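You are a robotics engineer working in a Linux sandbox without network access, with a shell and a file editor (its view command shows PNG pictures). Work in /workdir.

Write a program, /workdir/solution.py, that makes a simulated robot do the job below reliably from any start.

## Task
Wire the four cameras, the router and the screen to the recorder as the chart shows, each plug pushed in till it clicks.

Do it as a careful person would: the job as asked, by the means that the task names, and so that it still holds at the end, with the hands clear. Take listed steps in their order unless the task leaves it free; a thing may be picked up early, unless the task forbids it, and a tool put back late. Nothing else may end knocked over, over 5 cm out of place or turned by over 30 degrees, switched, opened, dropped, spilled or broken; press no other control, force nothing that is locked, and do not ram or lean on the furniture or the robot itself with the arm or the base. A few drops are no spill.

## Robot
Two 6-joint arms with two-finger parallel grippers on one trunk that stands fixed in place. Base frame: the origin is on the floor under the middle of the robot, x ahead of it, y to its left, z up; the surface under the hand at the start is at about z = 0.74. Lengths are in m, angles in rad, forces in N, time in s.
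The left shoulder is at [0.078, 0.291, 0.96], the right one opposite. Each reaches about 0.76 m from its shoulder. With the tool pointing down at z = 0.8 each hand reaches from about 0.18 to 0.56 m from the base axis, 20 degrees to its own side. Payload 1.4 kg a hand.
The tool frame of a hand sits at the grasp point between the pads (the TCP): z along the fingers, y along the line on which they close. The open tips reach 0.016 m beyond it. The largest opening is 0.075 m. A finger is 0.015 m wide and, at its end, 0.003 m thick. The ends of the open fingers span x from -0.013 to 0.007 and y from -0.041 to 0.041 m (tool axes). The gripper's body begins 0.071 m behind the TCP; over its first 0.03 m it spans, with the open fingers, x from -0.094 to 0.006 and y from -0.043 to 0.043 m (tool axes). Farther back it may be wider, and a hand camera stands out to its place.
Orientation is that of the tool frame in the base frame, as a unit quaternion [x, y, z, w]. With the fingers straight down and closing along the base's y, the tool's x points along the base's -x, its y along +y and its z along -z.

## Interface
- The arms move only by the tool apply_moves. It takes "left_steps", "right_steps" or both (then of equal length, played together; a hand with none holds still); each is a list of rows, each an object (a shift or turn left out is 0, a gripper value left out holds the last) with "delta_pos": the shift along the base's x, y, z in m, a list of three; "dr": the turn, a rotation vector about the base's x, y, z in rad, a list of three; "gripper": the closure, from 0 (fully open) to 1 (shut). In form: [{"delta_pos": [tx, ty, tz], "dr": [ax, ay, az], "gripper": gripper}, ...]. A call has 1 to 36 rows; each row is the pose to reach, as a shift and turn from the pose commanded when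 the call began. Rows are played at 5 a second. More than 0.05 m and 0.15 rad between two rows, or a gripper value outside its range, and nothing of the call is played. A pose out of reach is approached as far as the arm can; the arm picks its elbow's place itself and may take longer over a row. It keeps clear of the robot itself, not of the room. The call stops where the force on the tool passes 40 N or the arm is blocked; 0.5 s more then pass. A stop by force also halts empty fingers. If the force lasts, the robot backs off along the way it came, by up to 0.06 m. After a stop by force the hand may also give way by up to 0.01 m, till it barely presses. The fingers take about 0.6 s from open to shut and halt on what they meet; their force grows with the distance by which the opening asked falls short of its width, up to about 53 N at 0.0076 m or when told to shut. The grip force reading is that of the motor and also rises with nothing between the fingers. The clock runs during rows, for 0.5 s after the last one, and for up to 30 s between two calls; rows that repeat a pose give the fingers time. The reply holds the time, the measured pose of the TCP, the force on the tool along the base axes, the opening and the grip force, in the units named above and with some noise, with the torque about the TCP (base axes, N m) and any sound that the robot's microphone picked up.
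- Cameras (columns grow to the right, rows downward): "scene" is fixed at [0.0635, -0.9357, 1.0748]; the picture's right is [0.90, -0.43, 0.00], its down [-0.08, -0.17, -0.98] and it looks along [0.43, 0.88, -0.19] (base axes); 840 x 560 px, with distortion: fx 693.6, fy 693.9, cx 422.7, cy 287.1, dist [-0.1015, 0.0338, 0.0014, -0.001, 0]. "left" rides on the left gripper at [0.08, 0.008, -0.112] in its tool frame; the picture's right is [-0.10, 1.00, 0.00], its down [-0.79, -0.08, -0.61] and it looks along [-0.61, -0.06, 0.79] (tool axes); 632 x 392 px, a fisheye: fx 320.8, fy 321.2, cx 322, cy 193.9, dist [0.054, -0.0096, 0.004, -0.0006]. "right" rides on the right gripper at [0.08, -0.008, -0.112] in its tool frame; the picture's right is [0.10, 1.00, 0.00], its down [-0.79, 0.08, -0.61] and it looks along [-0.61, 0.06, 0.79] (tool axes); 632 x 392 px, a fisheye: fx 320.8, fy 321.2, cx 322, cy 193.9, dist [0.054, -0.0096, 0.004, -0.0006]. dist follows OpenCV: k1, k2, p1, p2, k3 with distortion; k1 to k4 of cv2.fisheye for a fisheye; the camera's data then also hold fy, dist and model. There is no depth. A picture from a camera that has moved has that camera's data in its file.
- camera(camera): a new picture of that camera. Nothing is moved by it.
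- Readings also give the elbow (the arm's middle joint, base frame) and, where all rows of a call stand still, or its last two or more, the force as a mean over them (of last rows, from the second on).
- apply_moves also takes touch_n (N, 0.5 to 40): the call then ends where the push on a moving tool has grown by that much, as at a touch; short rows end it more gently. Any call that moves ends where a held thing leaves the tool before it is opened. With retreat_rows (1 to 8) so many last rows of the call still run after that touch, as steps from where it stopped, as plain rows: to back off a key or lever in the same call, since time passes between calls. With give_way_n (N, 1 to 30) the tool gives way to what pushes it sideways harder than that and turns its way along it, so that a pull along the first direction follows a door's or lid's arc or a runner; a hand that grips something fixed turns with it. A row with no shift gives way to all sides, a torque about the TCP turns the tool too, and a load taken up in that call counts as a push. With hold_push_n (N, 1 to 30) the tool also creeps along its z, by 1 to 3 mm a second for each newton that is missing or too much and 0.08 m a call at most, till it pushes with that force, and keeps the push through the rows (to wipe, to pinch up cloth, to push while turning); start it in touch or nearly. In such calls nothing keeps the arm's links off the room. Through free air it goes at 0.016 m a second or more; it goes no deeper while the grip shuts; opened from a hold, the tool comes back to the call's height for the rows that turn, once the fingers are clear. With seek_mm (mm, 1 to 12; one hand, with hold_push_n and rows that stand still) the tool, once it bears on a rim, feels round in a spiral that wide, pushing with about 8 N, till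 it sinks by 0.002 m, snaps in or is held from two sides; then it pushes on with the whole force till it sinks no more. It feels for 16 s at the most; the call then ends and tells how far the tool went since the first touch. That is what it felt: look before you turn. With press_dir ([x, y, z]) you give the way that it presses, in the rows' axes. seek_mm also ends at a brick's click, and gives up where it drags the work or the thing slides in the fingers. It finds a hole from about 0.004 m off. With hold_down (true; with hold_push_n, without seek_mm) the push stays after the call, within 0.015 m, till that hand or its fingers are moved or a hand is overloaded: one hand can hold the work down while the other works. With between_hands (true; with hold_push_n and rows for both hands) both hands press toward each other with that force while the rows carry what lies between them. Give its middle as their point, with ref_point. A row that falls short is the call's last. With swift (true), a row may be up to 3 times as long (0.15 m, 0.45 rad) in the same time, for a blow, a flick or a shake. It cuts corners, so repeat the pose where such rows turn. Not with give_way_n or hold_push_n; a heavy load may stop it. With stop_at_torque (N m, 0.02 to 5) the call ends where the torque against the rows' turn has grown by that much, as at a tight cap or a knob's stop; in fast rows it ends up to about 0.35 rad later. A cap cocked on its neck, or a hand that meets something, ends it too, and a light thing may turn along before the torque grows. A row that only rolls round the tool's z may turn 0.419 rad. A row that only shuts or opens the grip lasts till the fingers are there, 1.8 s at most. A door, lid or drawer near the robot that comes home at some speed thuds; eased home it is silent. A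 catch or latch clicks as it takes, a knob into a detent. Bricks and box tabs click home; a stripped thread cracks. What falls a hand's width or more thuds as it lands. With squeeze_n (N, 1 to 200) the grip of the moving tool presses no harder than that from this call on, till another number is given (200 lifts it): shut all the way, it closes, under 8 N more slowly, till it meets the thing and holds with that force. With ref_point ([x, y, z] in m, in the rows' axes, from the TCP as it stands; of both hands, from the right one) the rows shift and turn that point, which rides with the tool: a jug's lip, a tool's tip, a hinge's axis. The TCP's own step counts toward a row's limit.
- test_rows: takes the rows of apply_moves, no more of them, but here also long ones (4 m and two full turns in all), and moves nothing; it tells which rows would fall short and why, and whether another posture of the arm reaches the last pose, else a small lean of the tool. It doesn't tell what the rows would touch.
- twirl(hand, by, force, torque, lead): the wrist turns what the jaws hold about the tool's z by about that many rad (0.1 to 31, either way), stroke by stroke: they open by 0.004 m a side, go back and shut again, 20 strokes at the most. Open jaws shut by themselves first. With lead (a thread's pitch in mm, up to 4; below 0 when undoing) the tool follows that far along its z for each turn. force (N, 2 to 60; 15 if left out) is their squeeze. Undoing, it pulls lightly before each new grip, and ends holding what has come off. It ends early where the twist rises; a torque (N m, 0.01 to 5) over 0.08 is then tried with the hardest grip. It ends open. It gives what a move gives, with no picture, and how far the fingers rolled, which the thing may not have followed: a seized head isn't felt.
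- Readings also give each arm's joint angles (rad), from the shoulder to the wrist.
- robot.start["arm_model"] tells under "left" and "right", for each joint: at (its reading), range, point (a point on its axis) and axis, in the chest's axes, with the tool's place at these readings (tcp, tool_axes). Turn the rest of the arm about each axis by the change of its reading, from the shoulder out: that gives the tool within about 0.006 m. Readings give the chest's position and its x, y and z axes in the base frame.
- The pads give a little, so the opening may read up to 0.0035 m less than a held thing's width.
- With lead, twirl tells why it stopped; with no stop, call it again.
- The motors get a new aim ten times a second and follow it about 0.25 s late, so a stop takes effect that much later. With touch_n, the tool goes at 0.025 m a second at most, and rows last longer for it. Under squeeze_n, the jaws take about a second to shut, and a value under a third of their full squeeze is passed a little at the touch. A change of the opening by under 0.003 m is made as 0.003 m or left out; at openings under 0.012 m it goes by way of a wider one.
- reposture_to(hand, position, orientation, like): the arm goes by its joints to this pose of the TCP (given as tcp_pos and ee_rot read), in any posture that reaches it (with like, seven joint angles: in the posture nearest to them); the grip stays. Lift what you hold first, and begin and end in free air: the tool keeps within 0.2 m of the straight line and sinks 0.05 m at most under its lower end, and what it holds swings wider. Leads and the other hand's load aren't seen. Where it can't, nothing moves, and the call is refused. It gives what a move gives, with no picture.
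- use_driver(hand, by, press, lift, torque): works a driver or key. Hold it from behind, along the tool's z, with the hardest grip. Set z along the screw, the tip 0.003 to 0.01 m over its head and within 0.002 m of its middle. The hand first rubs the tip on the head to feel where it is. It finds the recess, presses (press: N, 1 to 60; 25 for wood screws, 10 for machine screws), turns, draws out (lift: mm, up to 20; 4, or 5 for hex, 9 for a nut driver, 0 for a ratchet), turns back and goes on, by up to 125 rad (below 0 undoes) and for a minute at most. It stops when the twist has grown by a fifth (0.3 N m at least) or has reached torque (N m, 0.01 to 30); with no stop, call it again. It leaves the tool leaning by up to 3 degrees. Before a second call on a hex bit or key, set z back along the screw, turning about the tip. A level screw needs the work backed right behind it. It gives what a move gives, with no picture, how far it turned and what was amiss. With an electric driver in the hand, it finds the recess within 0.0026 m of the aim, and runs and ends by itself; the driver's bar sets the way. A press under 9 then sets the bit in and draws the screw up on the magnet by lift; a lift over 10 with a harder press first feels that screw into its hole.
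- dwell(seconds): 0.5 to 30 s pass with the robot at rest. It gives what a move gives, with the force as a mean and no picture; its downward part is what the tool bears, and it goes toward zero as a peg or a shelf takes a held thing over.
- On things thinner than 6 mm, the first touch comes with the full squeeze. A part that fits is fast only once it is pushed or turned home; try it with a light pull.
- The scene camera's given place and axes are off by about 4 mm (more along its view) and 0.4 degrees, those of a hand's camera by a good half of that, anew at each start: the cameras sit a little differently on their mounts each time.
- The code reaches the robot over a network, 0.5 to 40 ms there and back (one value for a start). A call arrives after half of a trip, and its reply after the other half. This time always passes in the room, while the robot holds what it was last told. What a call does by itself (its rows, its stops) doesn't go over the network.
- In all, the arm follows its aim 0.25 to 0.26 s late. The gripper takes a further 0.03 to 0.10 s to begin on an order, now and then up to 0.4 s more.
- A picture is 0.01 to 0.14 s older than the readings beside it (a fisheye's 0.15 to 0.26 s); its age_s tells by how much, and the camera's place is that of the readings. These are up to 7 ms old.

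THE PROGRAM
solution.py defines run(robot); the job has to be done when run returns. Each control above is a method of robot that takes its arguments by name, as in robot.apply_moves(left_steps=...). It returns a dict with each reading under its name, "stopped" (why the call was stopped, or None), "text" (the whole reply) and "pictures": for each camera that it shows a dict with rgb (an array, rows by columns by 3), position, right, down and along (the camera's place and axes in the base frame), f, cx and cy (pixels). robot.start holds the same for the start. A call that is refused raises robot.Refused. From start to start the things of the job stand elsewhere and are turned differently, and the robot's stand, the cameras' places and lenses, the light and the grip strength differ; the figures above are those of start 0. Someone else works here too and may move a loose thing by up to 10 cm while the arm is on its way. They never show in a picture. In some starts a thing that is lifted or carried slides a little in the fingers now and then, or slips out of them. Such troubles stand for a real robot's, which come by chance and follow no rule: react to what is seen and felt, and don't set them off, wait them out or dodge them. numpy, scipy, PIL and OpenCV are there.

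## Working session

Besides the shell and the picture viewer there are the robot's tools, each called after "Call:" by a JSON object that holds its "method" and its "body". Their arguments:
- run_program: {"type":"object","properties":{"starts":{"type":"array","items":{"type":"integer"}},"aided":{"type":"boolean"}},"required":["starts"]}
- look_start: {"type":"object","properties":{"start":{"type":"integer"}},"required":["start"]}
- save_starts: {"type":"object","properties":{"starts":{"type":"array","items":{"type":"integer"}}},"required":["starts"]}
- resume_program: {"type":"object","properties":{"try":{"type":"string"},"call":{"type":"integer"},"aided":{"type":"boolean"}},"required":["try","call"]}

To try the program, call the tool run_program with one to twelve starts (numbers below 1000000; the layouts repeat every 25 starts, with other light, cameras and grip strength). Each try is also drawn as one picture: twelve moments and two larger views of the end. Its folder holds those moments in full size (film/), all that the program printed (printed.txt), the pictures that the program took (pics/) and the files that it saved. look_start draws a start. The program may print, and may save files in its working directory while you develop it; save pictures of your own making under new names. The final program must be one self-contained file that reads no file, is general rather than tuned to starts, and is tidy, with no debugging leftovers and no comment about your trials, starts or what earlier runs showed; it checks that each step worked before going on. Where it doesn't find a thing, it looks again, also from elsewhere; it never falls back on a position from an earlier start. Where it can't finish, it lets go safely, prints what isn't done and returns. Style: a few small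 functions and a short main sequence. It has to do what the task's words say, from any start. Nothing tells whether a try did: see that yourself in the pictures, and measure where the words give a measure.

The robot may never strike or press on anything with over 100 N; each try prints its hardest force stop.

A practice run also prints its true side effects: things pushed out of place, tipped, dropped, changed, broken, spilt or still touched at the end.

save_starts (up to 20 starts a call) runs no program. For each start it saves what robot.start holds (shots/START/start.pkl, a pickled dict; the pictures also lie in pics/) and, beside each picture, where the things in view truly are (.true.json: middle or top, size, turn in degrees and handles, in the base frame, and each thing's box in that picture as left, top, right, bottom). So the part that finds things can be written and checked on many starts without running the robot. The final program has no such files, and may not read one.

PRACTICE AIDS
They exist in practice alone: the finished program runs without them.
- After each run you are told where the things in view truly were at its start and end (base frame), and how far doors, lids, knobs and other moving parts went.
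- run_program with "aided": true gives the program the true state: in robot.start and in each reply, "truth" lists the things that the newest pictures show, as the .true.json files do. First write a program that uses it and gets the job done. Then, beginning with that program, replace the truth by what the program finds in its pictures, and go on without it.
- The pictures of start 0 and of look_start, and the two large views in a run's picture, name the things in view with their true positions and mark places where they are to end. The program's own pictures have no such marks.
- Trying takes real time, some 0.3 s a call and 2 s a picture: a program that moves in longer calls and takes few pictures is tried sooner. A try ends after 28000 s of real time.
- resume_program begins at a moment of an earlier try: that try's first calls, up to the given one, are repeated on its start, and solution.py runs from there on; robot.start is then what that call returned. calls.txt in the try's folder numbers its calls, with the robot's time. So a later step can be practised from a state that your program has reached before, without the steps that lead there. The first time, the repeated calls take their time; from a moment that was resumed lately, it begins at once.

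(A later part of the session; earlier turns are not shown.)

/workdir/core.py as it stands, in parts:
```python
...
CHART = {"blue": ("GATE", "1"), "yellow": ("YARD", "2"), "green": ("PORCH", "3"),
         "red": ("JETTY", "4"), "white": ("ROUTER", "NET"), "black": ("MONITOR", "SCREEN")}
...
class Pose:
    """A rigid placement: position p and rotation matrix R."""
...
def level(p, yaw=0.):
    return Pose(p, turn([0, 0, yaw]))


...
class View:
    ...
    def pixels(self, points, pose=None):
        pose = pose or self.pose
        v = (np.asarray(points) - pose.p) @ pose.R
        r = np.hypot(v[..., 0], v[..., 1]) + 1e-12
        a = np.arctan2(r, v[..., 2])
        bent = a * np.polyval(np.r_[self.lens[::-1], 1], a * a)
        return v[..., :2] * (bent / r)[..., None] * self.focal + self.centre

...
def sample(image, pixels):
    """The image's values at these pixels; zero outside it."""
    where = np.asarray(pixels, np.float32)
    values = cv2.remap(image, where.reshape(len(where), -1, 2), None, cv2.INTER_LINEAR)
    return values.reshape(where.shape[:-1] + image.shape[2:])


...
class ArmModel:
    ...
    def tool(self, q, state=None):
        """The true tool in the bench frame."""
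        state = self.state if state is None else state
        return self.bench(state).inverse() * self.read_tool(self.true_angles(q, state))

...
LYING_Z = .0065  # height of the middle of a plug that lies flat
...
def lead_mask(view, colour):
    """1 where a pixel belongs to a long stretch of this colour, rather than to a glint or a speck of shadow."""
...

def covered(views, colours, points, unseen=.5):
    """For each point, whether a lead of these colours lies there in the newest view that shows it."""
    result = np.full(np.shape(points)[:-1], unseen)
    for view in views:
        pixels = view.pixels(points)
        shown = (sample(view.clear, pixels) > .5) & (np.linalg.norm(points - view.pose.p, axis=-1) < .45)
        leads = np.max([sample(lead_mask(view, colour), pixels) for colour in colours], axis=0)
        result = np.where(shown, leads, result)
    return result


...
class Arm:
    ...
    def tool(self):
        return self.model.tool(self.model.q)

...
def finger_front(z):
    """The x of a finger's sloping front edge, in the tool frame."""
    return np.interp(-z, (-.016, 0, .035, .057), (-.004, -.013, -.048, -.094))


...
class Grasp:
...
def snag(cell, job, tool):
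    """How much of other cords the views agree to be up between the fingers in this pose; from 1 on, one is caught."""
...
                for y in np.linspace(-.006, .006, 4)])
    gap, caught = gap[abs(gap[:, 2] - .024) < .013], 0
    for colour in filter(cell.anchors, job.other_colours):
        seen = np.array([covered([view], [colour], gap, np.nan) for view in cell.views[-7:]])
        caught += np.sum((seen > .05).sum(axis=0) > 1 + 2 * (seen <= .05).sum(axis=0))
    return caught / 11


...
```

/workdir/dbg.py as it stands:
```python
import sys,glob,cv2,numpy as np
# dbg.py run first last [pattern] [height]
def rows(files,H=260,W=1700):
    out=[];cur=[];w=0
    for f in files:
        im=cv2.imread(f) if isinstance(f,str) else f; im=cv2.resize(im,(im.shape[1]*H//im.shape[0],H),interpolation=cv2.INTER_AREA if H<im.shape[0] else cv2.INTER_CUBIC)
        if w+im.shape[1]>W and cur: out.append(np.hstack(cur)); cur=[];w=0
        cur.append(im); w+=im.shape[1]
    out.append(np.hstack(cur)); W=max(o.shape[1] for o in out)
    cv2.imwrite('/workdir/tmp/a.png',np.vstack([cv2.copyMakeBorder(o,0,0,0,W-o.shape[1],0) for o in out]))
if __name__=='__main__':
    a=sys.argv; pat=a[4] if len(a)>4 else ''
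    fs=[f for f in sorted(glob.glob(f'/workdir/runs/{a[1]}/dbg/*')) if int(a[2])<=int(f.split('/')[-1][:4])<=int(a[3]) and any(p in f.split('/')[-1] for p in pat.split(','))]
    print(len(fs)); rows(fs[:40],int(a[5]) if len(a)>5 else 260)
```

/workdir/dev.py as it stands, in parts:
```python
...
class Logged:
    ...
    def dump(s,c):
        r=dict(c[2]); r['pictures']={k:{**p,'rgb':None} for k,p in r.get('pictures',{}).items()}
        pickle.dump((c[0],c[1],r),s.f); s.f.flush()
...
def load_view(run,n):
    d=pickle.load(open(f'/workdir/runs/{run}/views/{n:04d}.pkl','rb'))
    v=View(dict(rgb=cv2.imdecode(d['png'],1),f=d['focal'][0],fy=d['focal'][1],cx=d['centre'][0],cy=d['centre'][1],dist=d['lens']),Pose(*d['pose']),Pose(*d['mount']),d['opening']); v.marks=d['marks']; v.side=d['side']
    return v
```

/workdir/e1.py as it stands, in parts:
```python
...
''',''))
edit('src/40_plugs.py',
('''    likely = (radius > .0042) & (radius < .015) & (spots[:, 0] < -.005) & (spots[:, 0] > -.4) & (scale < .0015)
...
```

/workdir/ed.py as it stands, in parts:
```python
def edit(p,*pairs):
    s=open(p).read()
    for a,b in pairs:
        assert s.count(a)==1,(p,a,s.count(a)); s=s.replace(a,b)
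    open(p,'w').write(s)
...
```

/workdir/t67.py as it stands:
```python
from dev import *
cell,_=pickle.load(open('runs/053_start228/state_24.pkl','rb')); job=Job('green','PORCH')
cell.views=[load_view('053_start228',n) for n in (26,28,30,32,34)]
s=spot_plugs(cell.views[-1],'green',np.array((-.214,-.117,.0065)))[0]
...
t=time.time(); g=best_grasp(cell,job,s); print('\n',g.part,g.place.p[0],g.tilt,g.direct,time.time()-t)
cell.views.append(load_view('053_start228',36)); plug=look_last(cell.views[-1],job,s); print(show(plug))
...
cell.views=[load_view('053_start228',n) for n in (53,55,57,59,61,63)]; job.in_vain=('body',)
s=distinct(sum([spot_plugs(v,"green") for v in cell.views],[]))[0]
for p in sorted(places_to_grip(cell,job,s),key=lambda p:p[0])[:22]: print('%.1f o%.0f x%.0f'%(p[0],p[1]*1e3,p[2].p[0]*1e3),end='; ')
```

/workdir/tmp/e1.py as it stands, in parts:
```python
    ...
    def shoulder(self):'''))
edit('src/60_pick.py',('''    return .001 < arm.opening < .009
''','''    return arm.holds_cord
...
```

```bash
cd /workdir && cat > t68.py <<'EOF'
from dev import *
part=int(sys.argv[1]); G=[g for g in pickle.load(open(f'tmp/snags{part}.pkl','rb')) if g['hover']]
def extra(run,views,hover,col,x,y,h,al,filled,out):
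    T=Grasp(None,.028,0,.76,Pose((al,0,0))).tool(level((x,y,LYING_Z),np.radians(h)))
    return dict(run=run,n=hover,views=views,hover=hover,col=col,tool=(T.p,T.R),filled=set(filled),out=[out],shut='')
if part: G+=[extra('053_start228',[26,28,30,32,34],36,'green',-.2136,-.117,85,-.004,['NET','SCREEN'],'holds'),extra('052_start228',[194,196],198,'green',-.213,-.118,86,0,['NET','SCREEN'],'holds'),extra('052_start232',[279,281,283,285],287,'blue',-.183,.147,-86,-.004,['NET','SCREEN','3'],'meh')]
grid=np.array([(x, y, z) for z in np.arange(-.04, .016, .002) for x in np.arange(finger_front(z) - .005, .006, .002) for y in np.linspace(-.012, .012, 7)])
out=[]
for g in G:
    P=Pose(*g['tool'])(grid); k=abs(P[:,2]-.024)<.013; P=P[k]; D=[]
    V=[load_view(g['run'],n) for n in g['views'][-6:]+[g['hover']] if os.path.exists(f"runs/{g['run']}/views/{n:04d}.pkl")]
    for c in CHART:
        if c==g['col'] or not set(CHART[c])&g['filled']: continue
        d=[]
        for v in V[::-1]:
            px=v.pixels(P); r=np.linalg.norm(P-v.pose.p,axis=1); dist=cv2.distanceTransform((lead_mask(v,c)==0).astype(np.uint8),cv2.DIST_C,3)
            d.append(np.where((sample(v.clear,px)>.5)&(r<.45),np.minimum(sample(dist,px),99),np.nan))
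            if len(d)==2 and not (np.array(d)<5).any(): break
        else: D.append(np.array(d[::-1],np.float16))
    out.append(dict(run=g['run'],n=g['n'],out=g['out'],T=grid[k].astype('f'),D=D))
pickle.dump(out,open(f'tmp/dist{part}.pkl','wb'))
EOF
cat > t69.py <<'EOF'
from dev import *
G=sum([pickle.load(open(f'tmp/dist{k}.pkl','rb')) for k in (0,1)],[])
def cls(g): 
    o=(g['out'] or ['?'])[0]
    return 'bad' if 'holds' in o or 'caught' in o or 'laid where' in o else 'ok' if o=='ok' else 'meh'
K=np.array([cls(g) for g in G])
def cnt(g,tol,half,m,w):
    x,y,z=g['T'].T; k=(x>finger_front(z)-m-1e-5)&(abs(y)<half+1e-5)
    return sum((((d<tol).sum(0)>1+w*(d>=tol).sum(0))&k).sum() for d in g['D'])/(1+2*round(half/.004))
for tol,half,m,w in product((.95,2,3),(.004,.012),(.001,.003),(2,9)):
    c=np.array([cnt(g,tol,half,m,w) for g in G]); th=min(c[-3:-1])*.8
    print(tol,half,m,w,c[-3:],*[f"{t:.1f}:"+'/'.join(str(((K==k)&(c>t)).sum()) for k in('bad','meh','ok')) for t in (th,2,3,5,8)])
EOF
(python3 t68.py 0 & python3 t68.py 1; wait); python3 t69.py
```

```text
0.95 0.004 0.001 2 [1.  3.  5.7] 0.8:18/6/7 2.0:16/5/5 3.0:14/4/5 5.0:11/2/4 8.0:8/1/2
0.95 0.004 0.001 9 [0.  3.  2.7] 0.0:19/7/10 2.0:13/3/4 3.0:10/2/4 5.0:7/1/3 8.0:4/1/2
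0.95 0.004 0.003 2 [ 2.  3. 10.] 1.6:17/5/7 2.0:16/5/6 3.0:14/4/5 5.0:12/3/4 8.0:8/2/2
0.95 0.004 0.003 9 [0. 3. 5.] 0.0:19/8/11 2.0:14/3/5 3.0:11/3/4 5.0:8/2/3 8.0:4/1/2
0.95 0.012 0.001 2 [1.9 3.3 5. ] 1.5:19/12/23 2.0:18/11/18 3.0:18/7/17 5.0:15/5/15 8.0:8/4/11
0.95 0.012 0.001 9 [0.3 3.3 2.6] 0.2:22/17/38 2.0:13/10/15 3.0:13/5/14 5.0:8/3/12 8.0:5/3/9
0.95 0.012 0.003 2 [3.  3.3 7.3] 2.4:19/11/19 2.0:19/12/20 3.0:18/9/17 5.0:15/6/16 8.0:9/4/12
0.95 0.012 0.003 9 [0.3 3.3 3.7] 0.2:22/20/41 2.0:14/11/17 3.0:13/8/14 5.0:9/4/13 8.0:5/3/11
2 0.004 0.001 2 [ 3.   5.  10.3] 2.4:18/7/8 2.0:18/7/8 3.0:17/7/7 5.0:14/6/5 8.0:13/3/5
2 0.004 0.001 9 [0.  5.  5.3] 0.0:19/9/14 2.0:15/5/5 3.0:15/5/5 5.0:12/4/4 8.0:11/1/4
2 0.004 0.003 2 [ 5.3  5.  16.3] 4.0:18/6/8 2.0:18/7/8 3.0:18/7/8 5.0:16/6/6 8.0:13/4/5
2 0.004 0.003 9 [0.  5.  8.3] 0.0:19/9/14 2.0:15/5/5 3.0:15/5/5 5.0:13/4/5 8.0:11/3/4
2 0.012 0.001 2 [3.9 6.3 9.7] 3.1:20/13/21 2.0:20/14/27 3.0:20/13/21 5.0:18/11/17 8.0:16/8/16
2 0.012 0.001 9 [0.9 6.3 5.9] 0.7:22/17/41 2.0:18/12/24 3.0:18/11/19 5.0:16/10/16 8.0:13/6/14
2 0.012 0.003 2 [ 6.1  6.3 13.7] 4.9:19/12/18 2.0:21/14/30 3.0:20/13/23 5.0:19/12/17 8.0:16/8/16
2 0.012 0.003 9 [0.9 6.3 7.9] 0.7:22/20/44 2.0:20/12/27 3.0:18/11/21 5.0:16/11/16 8.0:13/6/14
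3 0.004 0.001 2 [ 4.   9.3 14.7] 3.2:18/8/12 2.0:20/8/12 3.0:18/8/12 5.0:17/8/9 8.0:16/6/7
3 0.004 0.001 9 [ 0.   9.3 10. ] 0.0:19/12/16 2.0:18/6/9 3.0:16/6/9 5.0:16/6/5 8.0:13/4/5
3 0.004 0.003 2 [ 7.   9.3 21.7] 5.6:18/8/9 2.0:20/10/13 3.0:19/9/13 5.0:18/8/9 8.0:16/6/8
3 0.004 0.003 9 [ 0.   9.3 14. ] 0.0:19/12/16 2.0:18/8/10 3.0:17/7/10 5.0:16/6/5 8.0:13/4/5
3 0.012 0.001 2 [ 6.  10.7 14.3] 4.8:20/13/22 2.0:22/14/40 3.0:20/14/34 5.0:20/13/22 8.0:18/12/17
3 0.012 0.001 9 [ 1.1 10.7  9.9] 0.9:22/19/45 2.0:21/13/37 3.0:19/13/32 5.0:18/12/20 8.0:15/10/16
3 0.012 0.003 2 [ 9.3 10.7 19.6] 7.4:19/12/19 2.0:22/16/42 3.0:22/14/37 5.0:20/13/24 8.0:19/12/18
3 0.012 0.003 9 [ 1.6 10.7 13.1] 1.3:22/18/45 2.0:21/14/39 3.0:21/13/35 5.0:18/12/22 8.0:15/10/17
```

```bash
cd /workdir && cat > e.py <<'EOF'
from ed import *
edit('src/40_plugs.py',
('''def covered(views, colours, points, unseen=.5):
    """For each point, whether a lead of these colours lies there in the newest view that shows it."""
''','''def covered(views, colours, points, unseen=.5, fringe=0):
    """For each point, whether the newest view that shows it has a lead of these colours within fringe pixels."""
'''),
('''        leads = np.max([sample(lead_mask(view, colour), pixels) for colour in colours], axis=0)
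        result = np.where(shown, leads, result)
''','''        masks = [cv2.dilate(lead_mask(view, colour), None, iterations=fringe) for colour in colours]
        result = np.where(shown, np.max([sample(mask, pixels) for mask in masks], axis=0), result)
'''))
edit('src/60_pick.py',('for y in np.linspace(-.006, .006, 4)])','for y in (-.004, 0, .004)])'),
('gap, np.nan) for','gap, np.nan, fringe=1) for'),('return caught / 11','return caught / 9'))
EOF
python3 e.py && sh build.sh && python3 smoke.py -l; python3 t67.py | cut -c1-200; python3 -c "
import cv2,numpy as np
a=np.zeros((9,9),'f');a[4,4]=1;print(cv2.dilate(a,None,iterations=0).sum(),cv2.dilate(a,None,iterations=1).sum())"; diff runs/051_start225/solution.py core.py; echo 150 > tmp/span; cp stub.py solution.py
```

```text
2.6 o42 x-38; 3.1 o42 x-74; 3.3 o42 x-86; 3.5 o42 x-98; 3.7 o42 x-110; 3.8 o22 x-38; 3.8 o42 x-122; 4.0 o42 x-134; 4.2 o42 x-146; 4.3 o22 x-74; 4.4 o42 x-158; 4.5 o22 x-86; 4.6 o42 x-170; 4.7 o22 x-98
 body -0.004 0.76 True 1.2943990230560303
[-213.6 -117.     6. ] ypr[85.2  0.7  0. ]
0 [1.7, 1.2, 1.4, 1.6]
-0.004 [1.7, 1.4, 1.2, 1.6]
-0.009 [0.0, 0.2, 1.6, 1.6]
2.6 o42 x-38; 2.8 o42 x-50; 2.9 o42 x-62; 3.6 o42 x-74; 3.8 o22 x-38; 4.0 o22 x-50; 4.1 o22 x-62; 4.3 o22 x-74; 4.5 o24 x9; 4.6 o28 x9; 4.9 o34 x9; 6.8 o34 x4; 6.9 o24 x4; 6.9 o28 x4; 9.2 o34 x0; 9.3 
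1.0 9.0
531a532,538
> def bridged(mask):
>     """The mask with every short straight gap in it filled."""
>     ends = [np.round([20 * np.cos(angle), 20 * np.sin(angle)]).astype(int) for angle in np.arange(16) * np.pi / 16]
>     lines = [cv2.line(np.zeros((41, 41), np.uint8), 20 - end, 20 + end, 1) for end in ends]
>     return np.max([cv2.morphologyEx(mask, cv2.MORPH_CLOSE, line | line[::-1, ::-1]) for line in lines], axis=0)
> 
> 
536,538c543,545
<         if grey:  # the blurred rim of a blue or green lead looks grey
<             mask &= cv2.dilate(likeness(view, "blue") + likeness(view, "green"), np.ones((5, 5))) < .7
<         mask = cv2.morphologyEx(mask, cv2.MORPH_OPEN, np.ones((2, 2)))
---
>         cool = grey * (likeness(view, "blue") + likeness(view, "green"))
>         rim = cv2.dilate(cool, np.ones((5, 5))) >= .7  # it looks grey, so it counts only where a cord runs on across it
>         mask = cv2.morphologyEx(mask & ~rim, cv2.MORPH_OPEN, np.ones((2, 2)))
540c547,550
<         view.leads[colour] = (mask * (np.hypot(*boxes[:, 2:4].T) > (35 if grey else 10))[labels]).astype(np.float32)
---
>         mask &= (np.hypot(*boxes[:, 2:4].T) > (35 if grey else 10))[labels]
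>         if grey:
>             mask |= bridged(mask) & rim & (cool < .7)
>         view.leads[colour] = mask.astype(np.float32)
544,545c554,555
< def covered(views, colours, points, unseen=.5):
<     """For each point, whether a lead of these colours lies there in the newest view that shows it."""
---
> def covered(views, colours, points, unseen=.5, fringe=0):
>     """For each point, whether the newest view that shows it has a lead of these colours within fringe pixels."""
550,551c560,561
<         leads = np.max([sample(lead_mask(view, colour), pixels) for colour in colours], axis=0)
<         result = np.where(shown, leads, result)
---
>         masks = [cv2.dilate(lead_mask(view, colour), None, iterations=fringe) for colour in colours]
>         result = np.where(shown, np.max([sample(mask, pixels) for mask in masks], axis=0), result)
1302a1313,1323
> def snag(cell, job, tool):
>     """How much of other cords the views agree to be up between the fingers in this pose; from 1 on, one is caught."""
>     gap = tool([(x, y, z) for z in np.arange(-.04, .016, .002) for x in np.arange(finger_front(z) - .003, .006, .002)
>                 for y in (-.004, 0, .004)])
>     gap, caught = gap[abs(gap[:, 2] - .024) < .013], 0
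>     for colour in filter(cell.anchors, job.other_colours):
>         seen = np.array([covered([view], [colour], gap, np.nan, fringe=1) for view in cell.views[-7:]])
>         caught += np.sum((seen > .05).sum(axis=0) > 1 + 2 * (seen <= .05).sum(axis=0))
>     return caught / 9
> 
> 
1306a1328
>                + min(4, 2 * snag(cell, job, sighting.lying * place * grip_on(0, .25)))
1382c1404
< def look_last(arm, job, sighting):
---
> def look_last(view, job, sighting):
1384c1406
<     view, plug = arm.look(), sighting.lying
---
>     plug = sighting.lying
1422c1444,1447
<         plug = look_last(arm, job, sighting)
---
>         cell.views.append(arm.look())
>         plug = look_last(cell.views[-1], job, sighting)
>         if snag(cell, job, grasp.tool(plug)) > 1.3 ** job.attempts:
>             raise Setback("another cord runs over the plug")smoke ok
```

Call:
{"method": "resume_program", "body": {"try": "051_start228", "call": 241}}

```text
start 228: the program ran to its end; ended at 585 s after 151 calls; force stops 1, the hardest at 40 N; side effects: none; picture: runs/054_start228/film.png
truly, at the start (base frame, m): blue lead middle [0.34, 0.044, 0.743]; blue plug middle [0.285, -0.097, 0.746], turned 166.0 degrees; blue plug middle [0.324, -0.106, 0.746], turned 166.0 degrees; yellow lead middle [0.404, -0.393, 0.743]; yellow plug middle [0.384, -0.244, 0.746], turned 0.0 degrees; yellow plug middle [0.424, -0.244, 0.746], turned 0.0 degrees; green lead middle [0.305, -0.455, 0.743]; green plug middle [0.296, -0.305, 0.746], turned -4.0 degrees; green plug middle [0.336, -0.308, 0.746], turned -4.0 degrees; red lead middle [0.408, 0.02, 0.744]; red plug middle [0.369, -0.125, 0.746], turned 173.0 degrees; red plug middle [0.409, -0.132, 0.746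], turned 174.0 degrees; white lead middle [0.457, 0.052, 0.744]; white plug middle [0.484, -0.094, 0.746], turned -165.0 degrees; white plug middle [0.514, -0.089, 0.746], turned -165.0 degrees; black lead middle [0.5, -0.463, 0.743]
truly, at the end (base frame, m): blue lead middle [0.322, 0.047, 0.743]; blue plug middle [0.284, -0.094, 0.746], turned -178.0 degrees; blue plug middle [0.324, -0.106, 0.746], turned 166.0 degrees; yellow lead middle [0.401, -0.396, 0.743]; yellow plug middle [0.371, -0.246, 0.746], turned 7.0 degrees; yellow plug middle [0.393, -0.251, 0.746], turned 15.0 degrees; green lead middle [0.302, -0.552, 0.715]; green plug middle [0.536, -0.575, 0.785], turned 90.0 degrees; red lead middle [0.34, 0.003, 0.746]; red plug middle [0.374, -0.145, 0.746], turned -169.0 degrees; red plug middle [0.409, -0.128, 0.746], turned -164.0 degrees; white lead middle [0.397, 0.002, 0.76]; white plug middle [0.536, -0.075, 0.785], turned -90.0 degrees; white plug middle [0.536, 0.012, 0.785], turned -90.0 degrees; black lead middle [0.394, -0.325, 0.764]; black plug middle [0.534, -0.305, 0.785], turned -90.0 degrees
```

```bash
cd /workdir; cp runs/051_start225/solution.py solution.py; grep -E "=====|grasp |snag|setback|PLUGGED|FAILED|drawn|laid|REGRIP|enter|felt|shut|HOIST|END|cord end|pinch|let go|way down|stop|off " runs/054_start228/out.txt | cut -c1-190; python3 dbg.py 054_start228 30 110 spot_green 190
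```

```text
[  24  388.8] ===== 0 ('green', 'PORCH') {} resume at 24
[  32  401.0] grasp r at [-213. -118.] 85 q0.90 D 0 t0.76  l0 w0 o24 leeway 0.18 room 0.127 hazard 1.1
[  34  406.3] grasp r at [-214. -117.] 85 q0.88 D -4 t0.76  l0 w0 o28 leeway 0.16 room 0.128 hazard 7.8
[  38  413.9]    off [ -1. -29. -29.  54. -15.   1.] [-1.6, -2.8, 12.8] tcp [-211.  -128.8   25.4]
[  39  415.2] shut 0.0149 51.4 pad [-3.5 -0.  10.7] tilt 0.76 tipz 7.0
   [#41 t=417.5] {'stopped': 'stopped in row 1 (right hand): the force on the tool passed its limit at 40 N (the readings are from after the stop); the commanded pose is now the measured one
[  41  417.5]    off [-126.  148.    3.  -38. -204. -167.] [-0.8, 0.2, -0.2] tcp [-211.7 -130.2   58.1]
[  41  417.5] setback the hand is caught
[  43  420.6] let go 14.9 [-209.7 -131.1   93.6]
[  53  434.2] grasp r at [-206. -120.] 78 q0.95 IND -62 t0.25  l0 w0 o42 leeway 0.53 room 0.116 hazard 2.2
[  55  440.9] grasp r at [-207. -120.] 78 q0.92 IND -62 t0.25  l0 w0 o42 leeway 0.48 room 0.122 hazard 0.0
[  58  448.1] shut 0.0024 56.7 pad [-63.    0.8  -0.8] tilt 0.25 tipz 0.3
[  58  448.1] pinch True 0.0024 z 6
[  59  450.5] way down [-134.4  -13.4   20.1] 52 room 16
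[  64  458.0] way down [-135.6  -24.2   20.1] 34 room 12
[  70  468.3] let go 22.3 [-132.7  -24.4   54.9]
[  70  468.3] laid [-77.8  11.8  43.3] ypr[34.3  0.6 -0.5]
[  82  483.6] grasp r at [-74. -30.] -28 q0.91 D -4 t0.76  l0 w0 o34 leeway 0.90 room 0.047 hazard 4.1
[  84  487.3] grasp r at [-74. -33.] -19 q0.55 D 0 t0.76  l0 w0 o34 leeway 0.84 room 0.043 hazard 0.0
[  89  496.5] shut 0.012 56.4 pad [ 0.7 -0.   1.1] tilt 0.76 tipz 0.9
[ 114  540.8] REGRIP True
[ 129  560.7] felt -3.4
[ 138  574.1] enter True (0, 0.001) [ 4.  -0.7  1.1] [-7.6, 1.8, 1.9]
[ 150  585.5]    off [   8.   18. -105.   66.   11.    6.] [0.0, -0.7, -1.9] tcp [  -2.3 -390.7  108.9]
[ 150  585.5] let go 14.9 [  -2.3 -390.7  108.9]
[ 151  585.5] PLUGGED PORCH
[ 151  585.5] END real 531 cpu 26 missing {'JETTY', '2', '1', 'GATE', 'YARD', '3', '4'}
16
```

View /workdir/tmp/a.png

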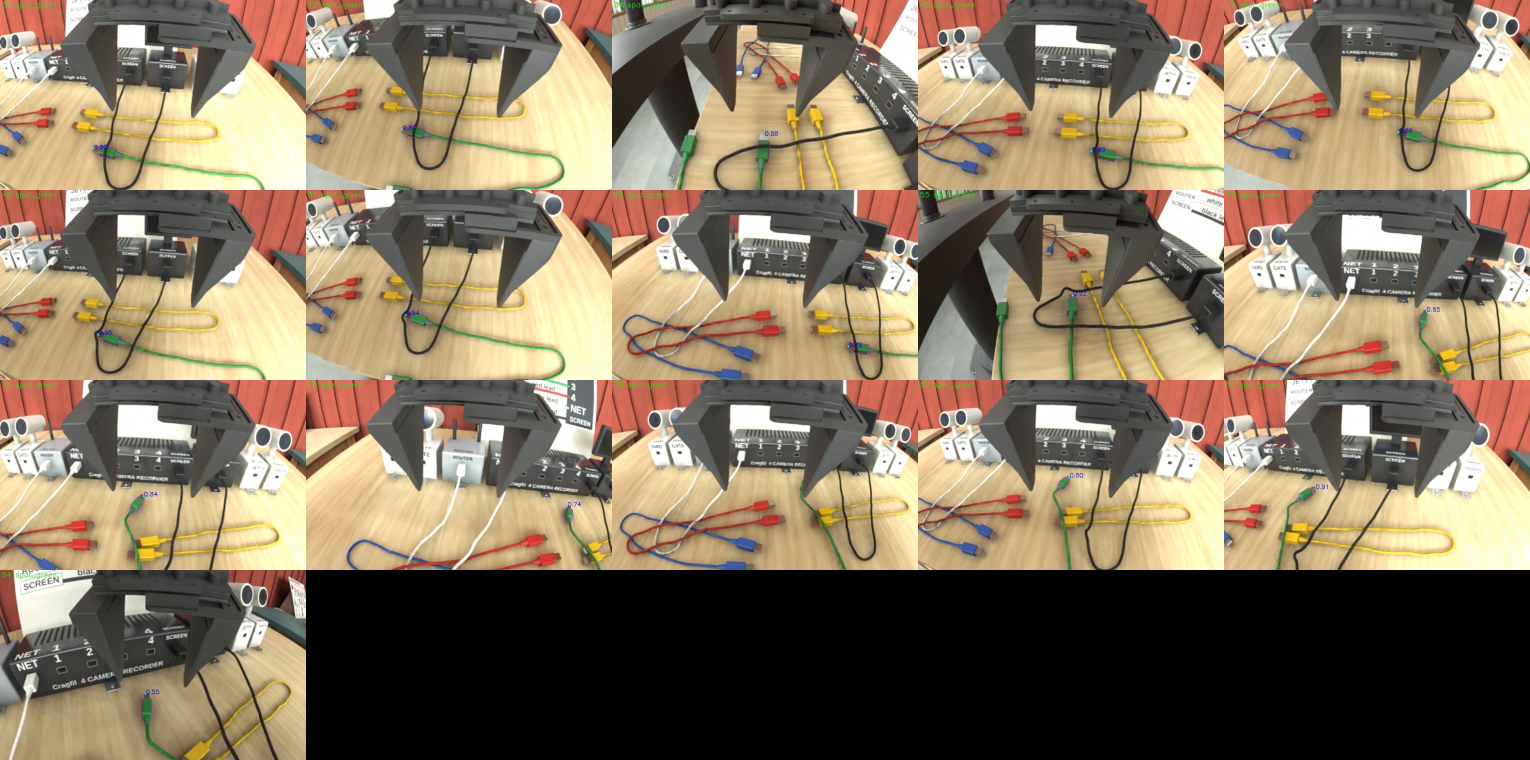

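```bash
cd /workdir && cmp solution.py runs/051_start225/solution.py && echo same && wc -l solution.py core.py && diff solution.py core.py; ls; ls runs | tail -8
```

```text
same
  2041 solution.py
  2066 core.py
  4107 total
531a532,538
> def bridged(mask):
>     """The mask with every short straight gap in it filled."""
>     ends = [np.round([20 * np.cos(angle), 20 * np.sin(angle)]).astype(int) for angle in np.arange(16) * np.pi / 16]
>     lines = [cv2.line(np.zeros((41, 41), np.uint8), 20 - end, 20 + end, 1) for end in ends]
>     return np.max([cv2.morphologyEx(mask, cv2.MORPH_CLOSE, line | line[::-1, ::-1]) for line in lines], axis=0)
> 
> 
536,538c543,545
<         if grey:  # the blurred rim of a blue or green lead looks grey
<             mask &= cv2.dilate(likeness(view, "blue") + likeness(view, "green"), np.ones((5, 5))) < .7
<         mask = cv2.morphologyEx(mask, cv2.MORPH_OPEN, np.ones((2, 2)))
---
>         cool = grey * (likeness(view, "blue") + likeness(view, "green"))
>         rim = cv2.dilate(cool, np.ones((5, 5))) >= .7  # it looks grey, so it counts only where a cord runs on across it
>         mask = cv2.morphologyEx(mask & ~rim, cv2.MORPH_OPEN, np.ones((2, 2)))
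540c547,550
<         view.leads[colour] = (mask * (np.hypot(*boxes[:, 2:4].T) > (35 if grey else 10))[labels]).astype(np.float32)
---
>         mask &= (np.hypot(*boxes[:, 2:4].T) > (35 if grey else 10))[labels]
>         if grey:
>             mask |= bridged(mask) & rim & (cool < .7)
>         view.leads[colour] = mask.astype(np.float32)
544,545c554,555
< def covered(views, colours, points, unseen=.5):
<     """For each point, whether a lead of these colours lies there in the newest view that shows it."""
---
> def covered(views, colours, points, unseen=.5, fringe=0):
>     """For each point, whether the newest view that shows it has a lead of these colours within fringe pixels."""
550,551c560,561
<         leads = np.max([sample(lead_mask(view, colour), pixels) for colour in colours], axis=0)
<         result = np.where(shown, leads, result)
---
>         masks = [cv2.dilate(lead_mask(view, colour), None, iterations=fringe) for colour in colours]
>         result = np.where(shown, np.max([sample(mask, pixels) for mask in masks], axis=0), result)
1302a1313,1323
> def snag(cell, job, tool):
>     """How much of other cords the views agree to be up between the fingers in this pose; from 1 on, one is caught."""
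>     gap = tool([(x, y, z) for z in np.arange(-.04, .016, .002) for x in np.arange(finger_front(z) - .003, .006, .002)
>                 for y in (-.004, 0, .004)])
>     gap, caught = gap[abs(gap[:, 2] - .024) < .013], 0
>     for colour in filter(cell.anchors, job.other_colours):
>         seen = np.array([covered([view], [colour], gap, np.nan, fringe=1) for view in cell.views[-7:]])
>         caught += np.sum((seen > .05).sum(axis=0) > 1 + 2 * (seen <= .05).sum(axis=0))
>     return caught / 9
> 
> 
1306a1328
>                + min(4, 2 * snag(cell, job, sighting.lying * place * grip_on(0, .25)))
1382c1404
< def look_last(arm, job, sighting):
---
> def look_last(view, job, sighting):
1384c1406
<     view, plug = arm.look(), sighting.lying
---
>     plug = sighting.lying
1422c1444,1447
<         plug = look_last(arm, job, sighting)
---
>         cell.views.append(arm.look())
>         plug = look_last(cell.views[-1], job, sighting)
>         if snag(cell, job, grasp.tool(plug)) > 1.3 ** job.attempts:
>             raise Setback("another cord runs over the plug")
__pycache__
all.sh
ba.py
base.py
build.sh
cam.py
core.py
dbg.py
dev.py
e.py
e1.py
e2.py
e3.py
ed.py
exp.py
exp1.py
exp2.py
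exp3.py
exp4.py
exp5.py
exp6.py
fl.py
fs.py
hooks.py
hv.py
kin.py
kin2.py
kinfit.py
lay.py
lg.sh
marks.py
mont.py
o.sh
old
peek.py
pics
pk.py
plot.py
pv.py
pw.py
rd.py
runs
sc.py
seat.py
seg.sh
shots
sm.sh
smoke.py
solution.py
src
src_014
src_016
src_018
src_027
src_030
src_033
src_036
src_037
src_043
src_050
start0
stub.py
sweeps.py
t1.py
t10.py
t11.py
t12.py
t13.py
t14.py
t15.py
t16.py
t17.py
t18.py
t19.py
t19b.py
t2.py
t20.py
t21.py
t22.py
t23.py
t24.py
t25.py
t26.py
t27.py
t28.py
t3.py
t30.py
t31.py
t32.py
t33.py
t34.py
t35.py
t36.py
t37.py
t38.py
t39.py
t4.py
t40.py
t41.py
t42.py
t43.py
t44.py
t45.py
t46.py
t47.py
t48.py
t49.py
t5.py
t50.py
t51.py
t52.py
t53.py
t54.py
t55.py
t56.py
t57.py
t58.py
t6.py
t60.py
t61.py
t62.py
t63.py
t64.py
t65.py
t66.py
t67.py
t68.py
t69.py
t7.py
t8.py
t9.py
tmp
tracer.py
tv.py
vw.py
051_start239
051_start242
051_start244
051_start246
052_start228
052_start232
053_start228
054_start228
```

```bash
cd /workdir && cat t67.py; echo ------; cat t65.py; echo ------; ls runs/054_start228 runs/054_start228/views | head -120; head -c 6000 runs/054_start228/printed.txt
```

```text
from dev import *
cell,_=pickle.load(open('runs/053_start228/state_24.pkl','rb')); job=Job('green','PORCH')
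cell.views=[load_view('053_start228',n) for n in (26,28,30,32,34)]
s=spot_plugs(cell.views[-1],'green',np.array((-.214,-.117,.0065)))[0]
for p in sorted(places_to_grip(cell,job,s),key=lambda p:p[0])[:18]: print('%.1f o%.0f x%.0f'%(p[0],p[1]*1e3,p[2].p[0]*1e3),end='; ')
t=time.time(); g=best_grasp(cell,job,s); print('\n',g.part,g.place.p[0],g.tilt,g.direct,time.time()-t)
cell.views.append(load_view('053_start228',36)); plug=look_last(cell.views[-1],job,s); print(show(plug))
for al in (0,-.004,-.009): print(al,[round(float(snag(cell,job,Grasp(None,.028,0,t,Pose((al,0,0))).tool(plug))),1) for t in (.76,.58,.25,0)])
cell.views=[load_view('053_start228',n) for n in (53,55,57,59,61,63)]; job.in_vain=('body',)
s=distinct(sum([spot_plugs(v,"green") for v in cell.views],[]))[0]
for p in sorted(places_to_grip(cell,job,s),key=lambda p:p[0])[:22]: print('%.1f o%.0f x%.0f'%(p[0],p[1]*1e3,p[2].p[0]*1e3),end='; ')
------
from dev import *
from dbg import rows
V=[load_view('053_start228',n) for n in (26,28,30,32,34,36)]
plug=level((-.214,-.117,LYING_Z),np.radians(85)); tool=Grasp(None,.028,0,.76,Pose((-.004,0,0))).tool(plug)
gap = tool([(x, y, z) for z in np.arange(-.04, .016, .002) for x in np.arange(.005, finger_front(z), -.002) for y in np.linspace(-.006, .006, 4)])
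gap=gap[abs(gap[:,2]-.024)<.013]; ims=[]
seen = np.array([covered([view], ['black'], gap, np.nan) for view in V]); print(len(gap),(seen>.05).sum(1),(seen<=.05).sum(1))
C=np.array(list(product(np.arange(-.04,.03,.001),[0],np.arange(.0,.06,.001)))); P=plug.shifted(z=-LYING_Z)(C)
s=np.array([covered([view], ['black'], P, np.nan) for view in V])
for i in range(6):
    for j in (4,5):
        if i<j:
            k=(s[i]>.05)&(s[j]>.05); print(i,j,k.sum(),C[k].mean(0)*1000 if k.any() else '')
for v in V:
    im=v.rgb[:,:,::-1].copy(); im[lead_mask(v,'black')>0]=(255,0,255)
    px=v.pixels(gap); cv2.polylines(im,[cv2.convexHull(px.astype(np.int32))],True,(255,255,0)); c=np.clip(px.mean(0).astype(int),(110,70),(522,322))
    ims.append(im[c[1]-70:c[1]+70,c[0]-110:c[0]+110][::-1,::-1])
rows(ims,330)
------
runs/054_start228:
calls.pkl
calls.txt
dbg
film
film.png
out.txt
pics
printed.txt
solution.py
state_24.pkl
views

runs/054_start228/views:
0010.pkl
0012.pkl
0014.pkl
0019.pkl
0021.pkl
0023.pkl
0026.pkl
0028.pkl
0030.pkl
0032.pkl
0034.pkl
0036.pkl
0045.pkl
0047.pkl
0049.pkl
0051.pkl
0053.pkl
0055.pkl
0064.pkl
0072.pkl
0074.pkl
0076.pkl
0078.pkl
0080.pkl
0082.pkl
0084.pkl
0086.pkl
0098.pkl
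0100.pkl
0109.pkl
0118.pkl
0121.pkl
0127.pkl
0129.pkl
0131.pkl
0133.pkl
0135.pkl
0137.pkl
0139.pkl
0141.pkl
0143.pkl
0145.pkl
0151.pkl
```

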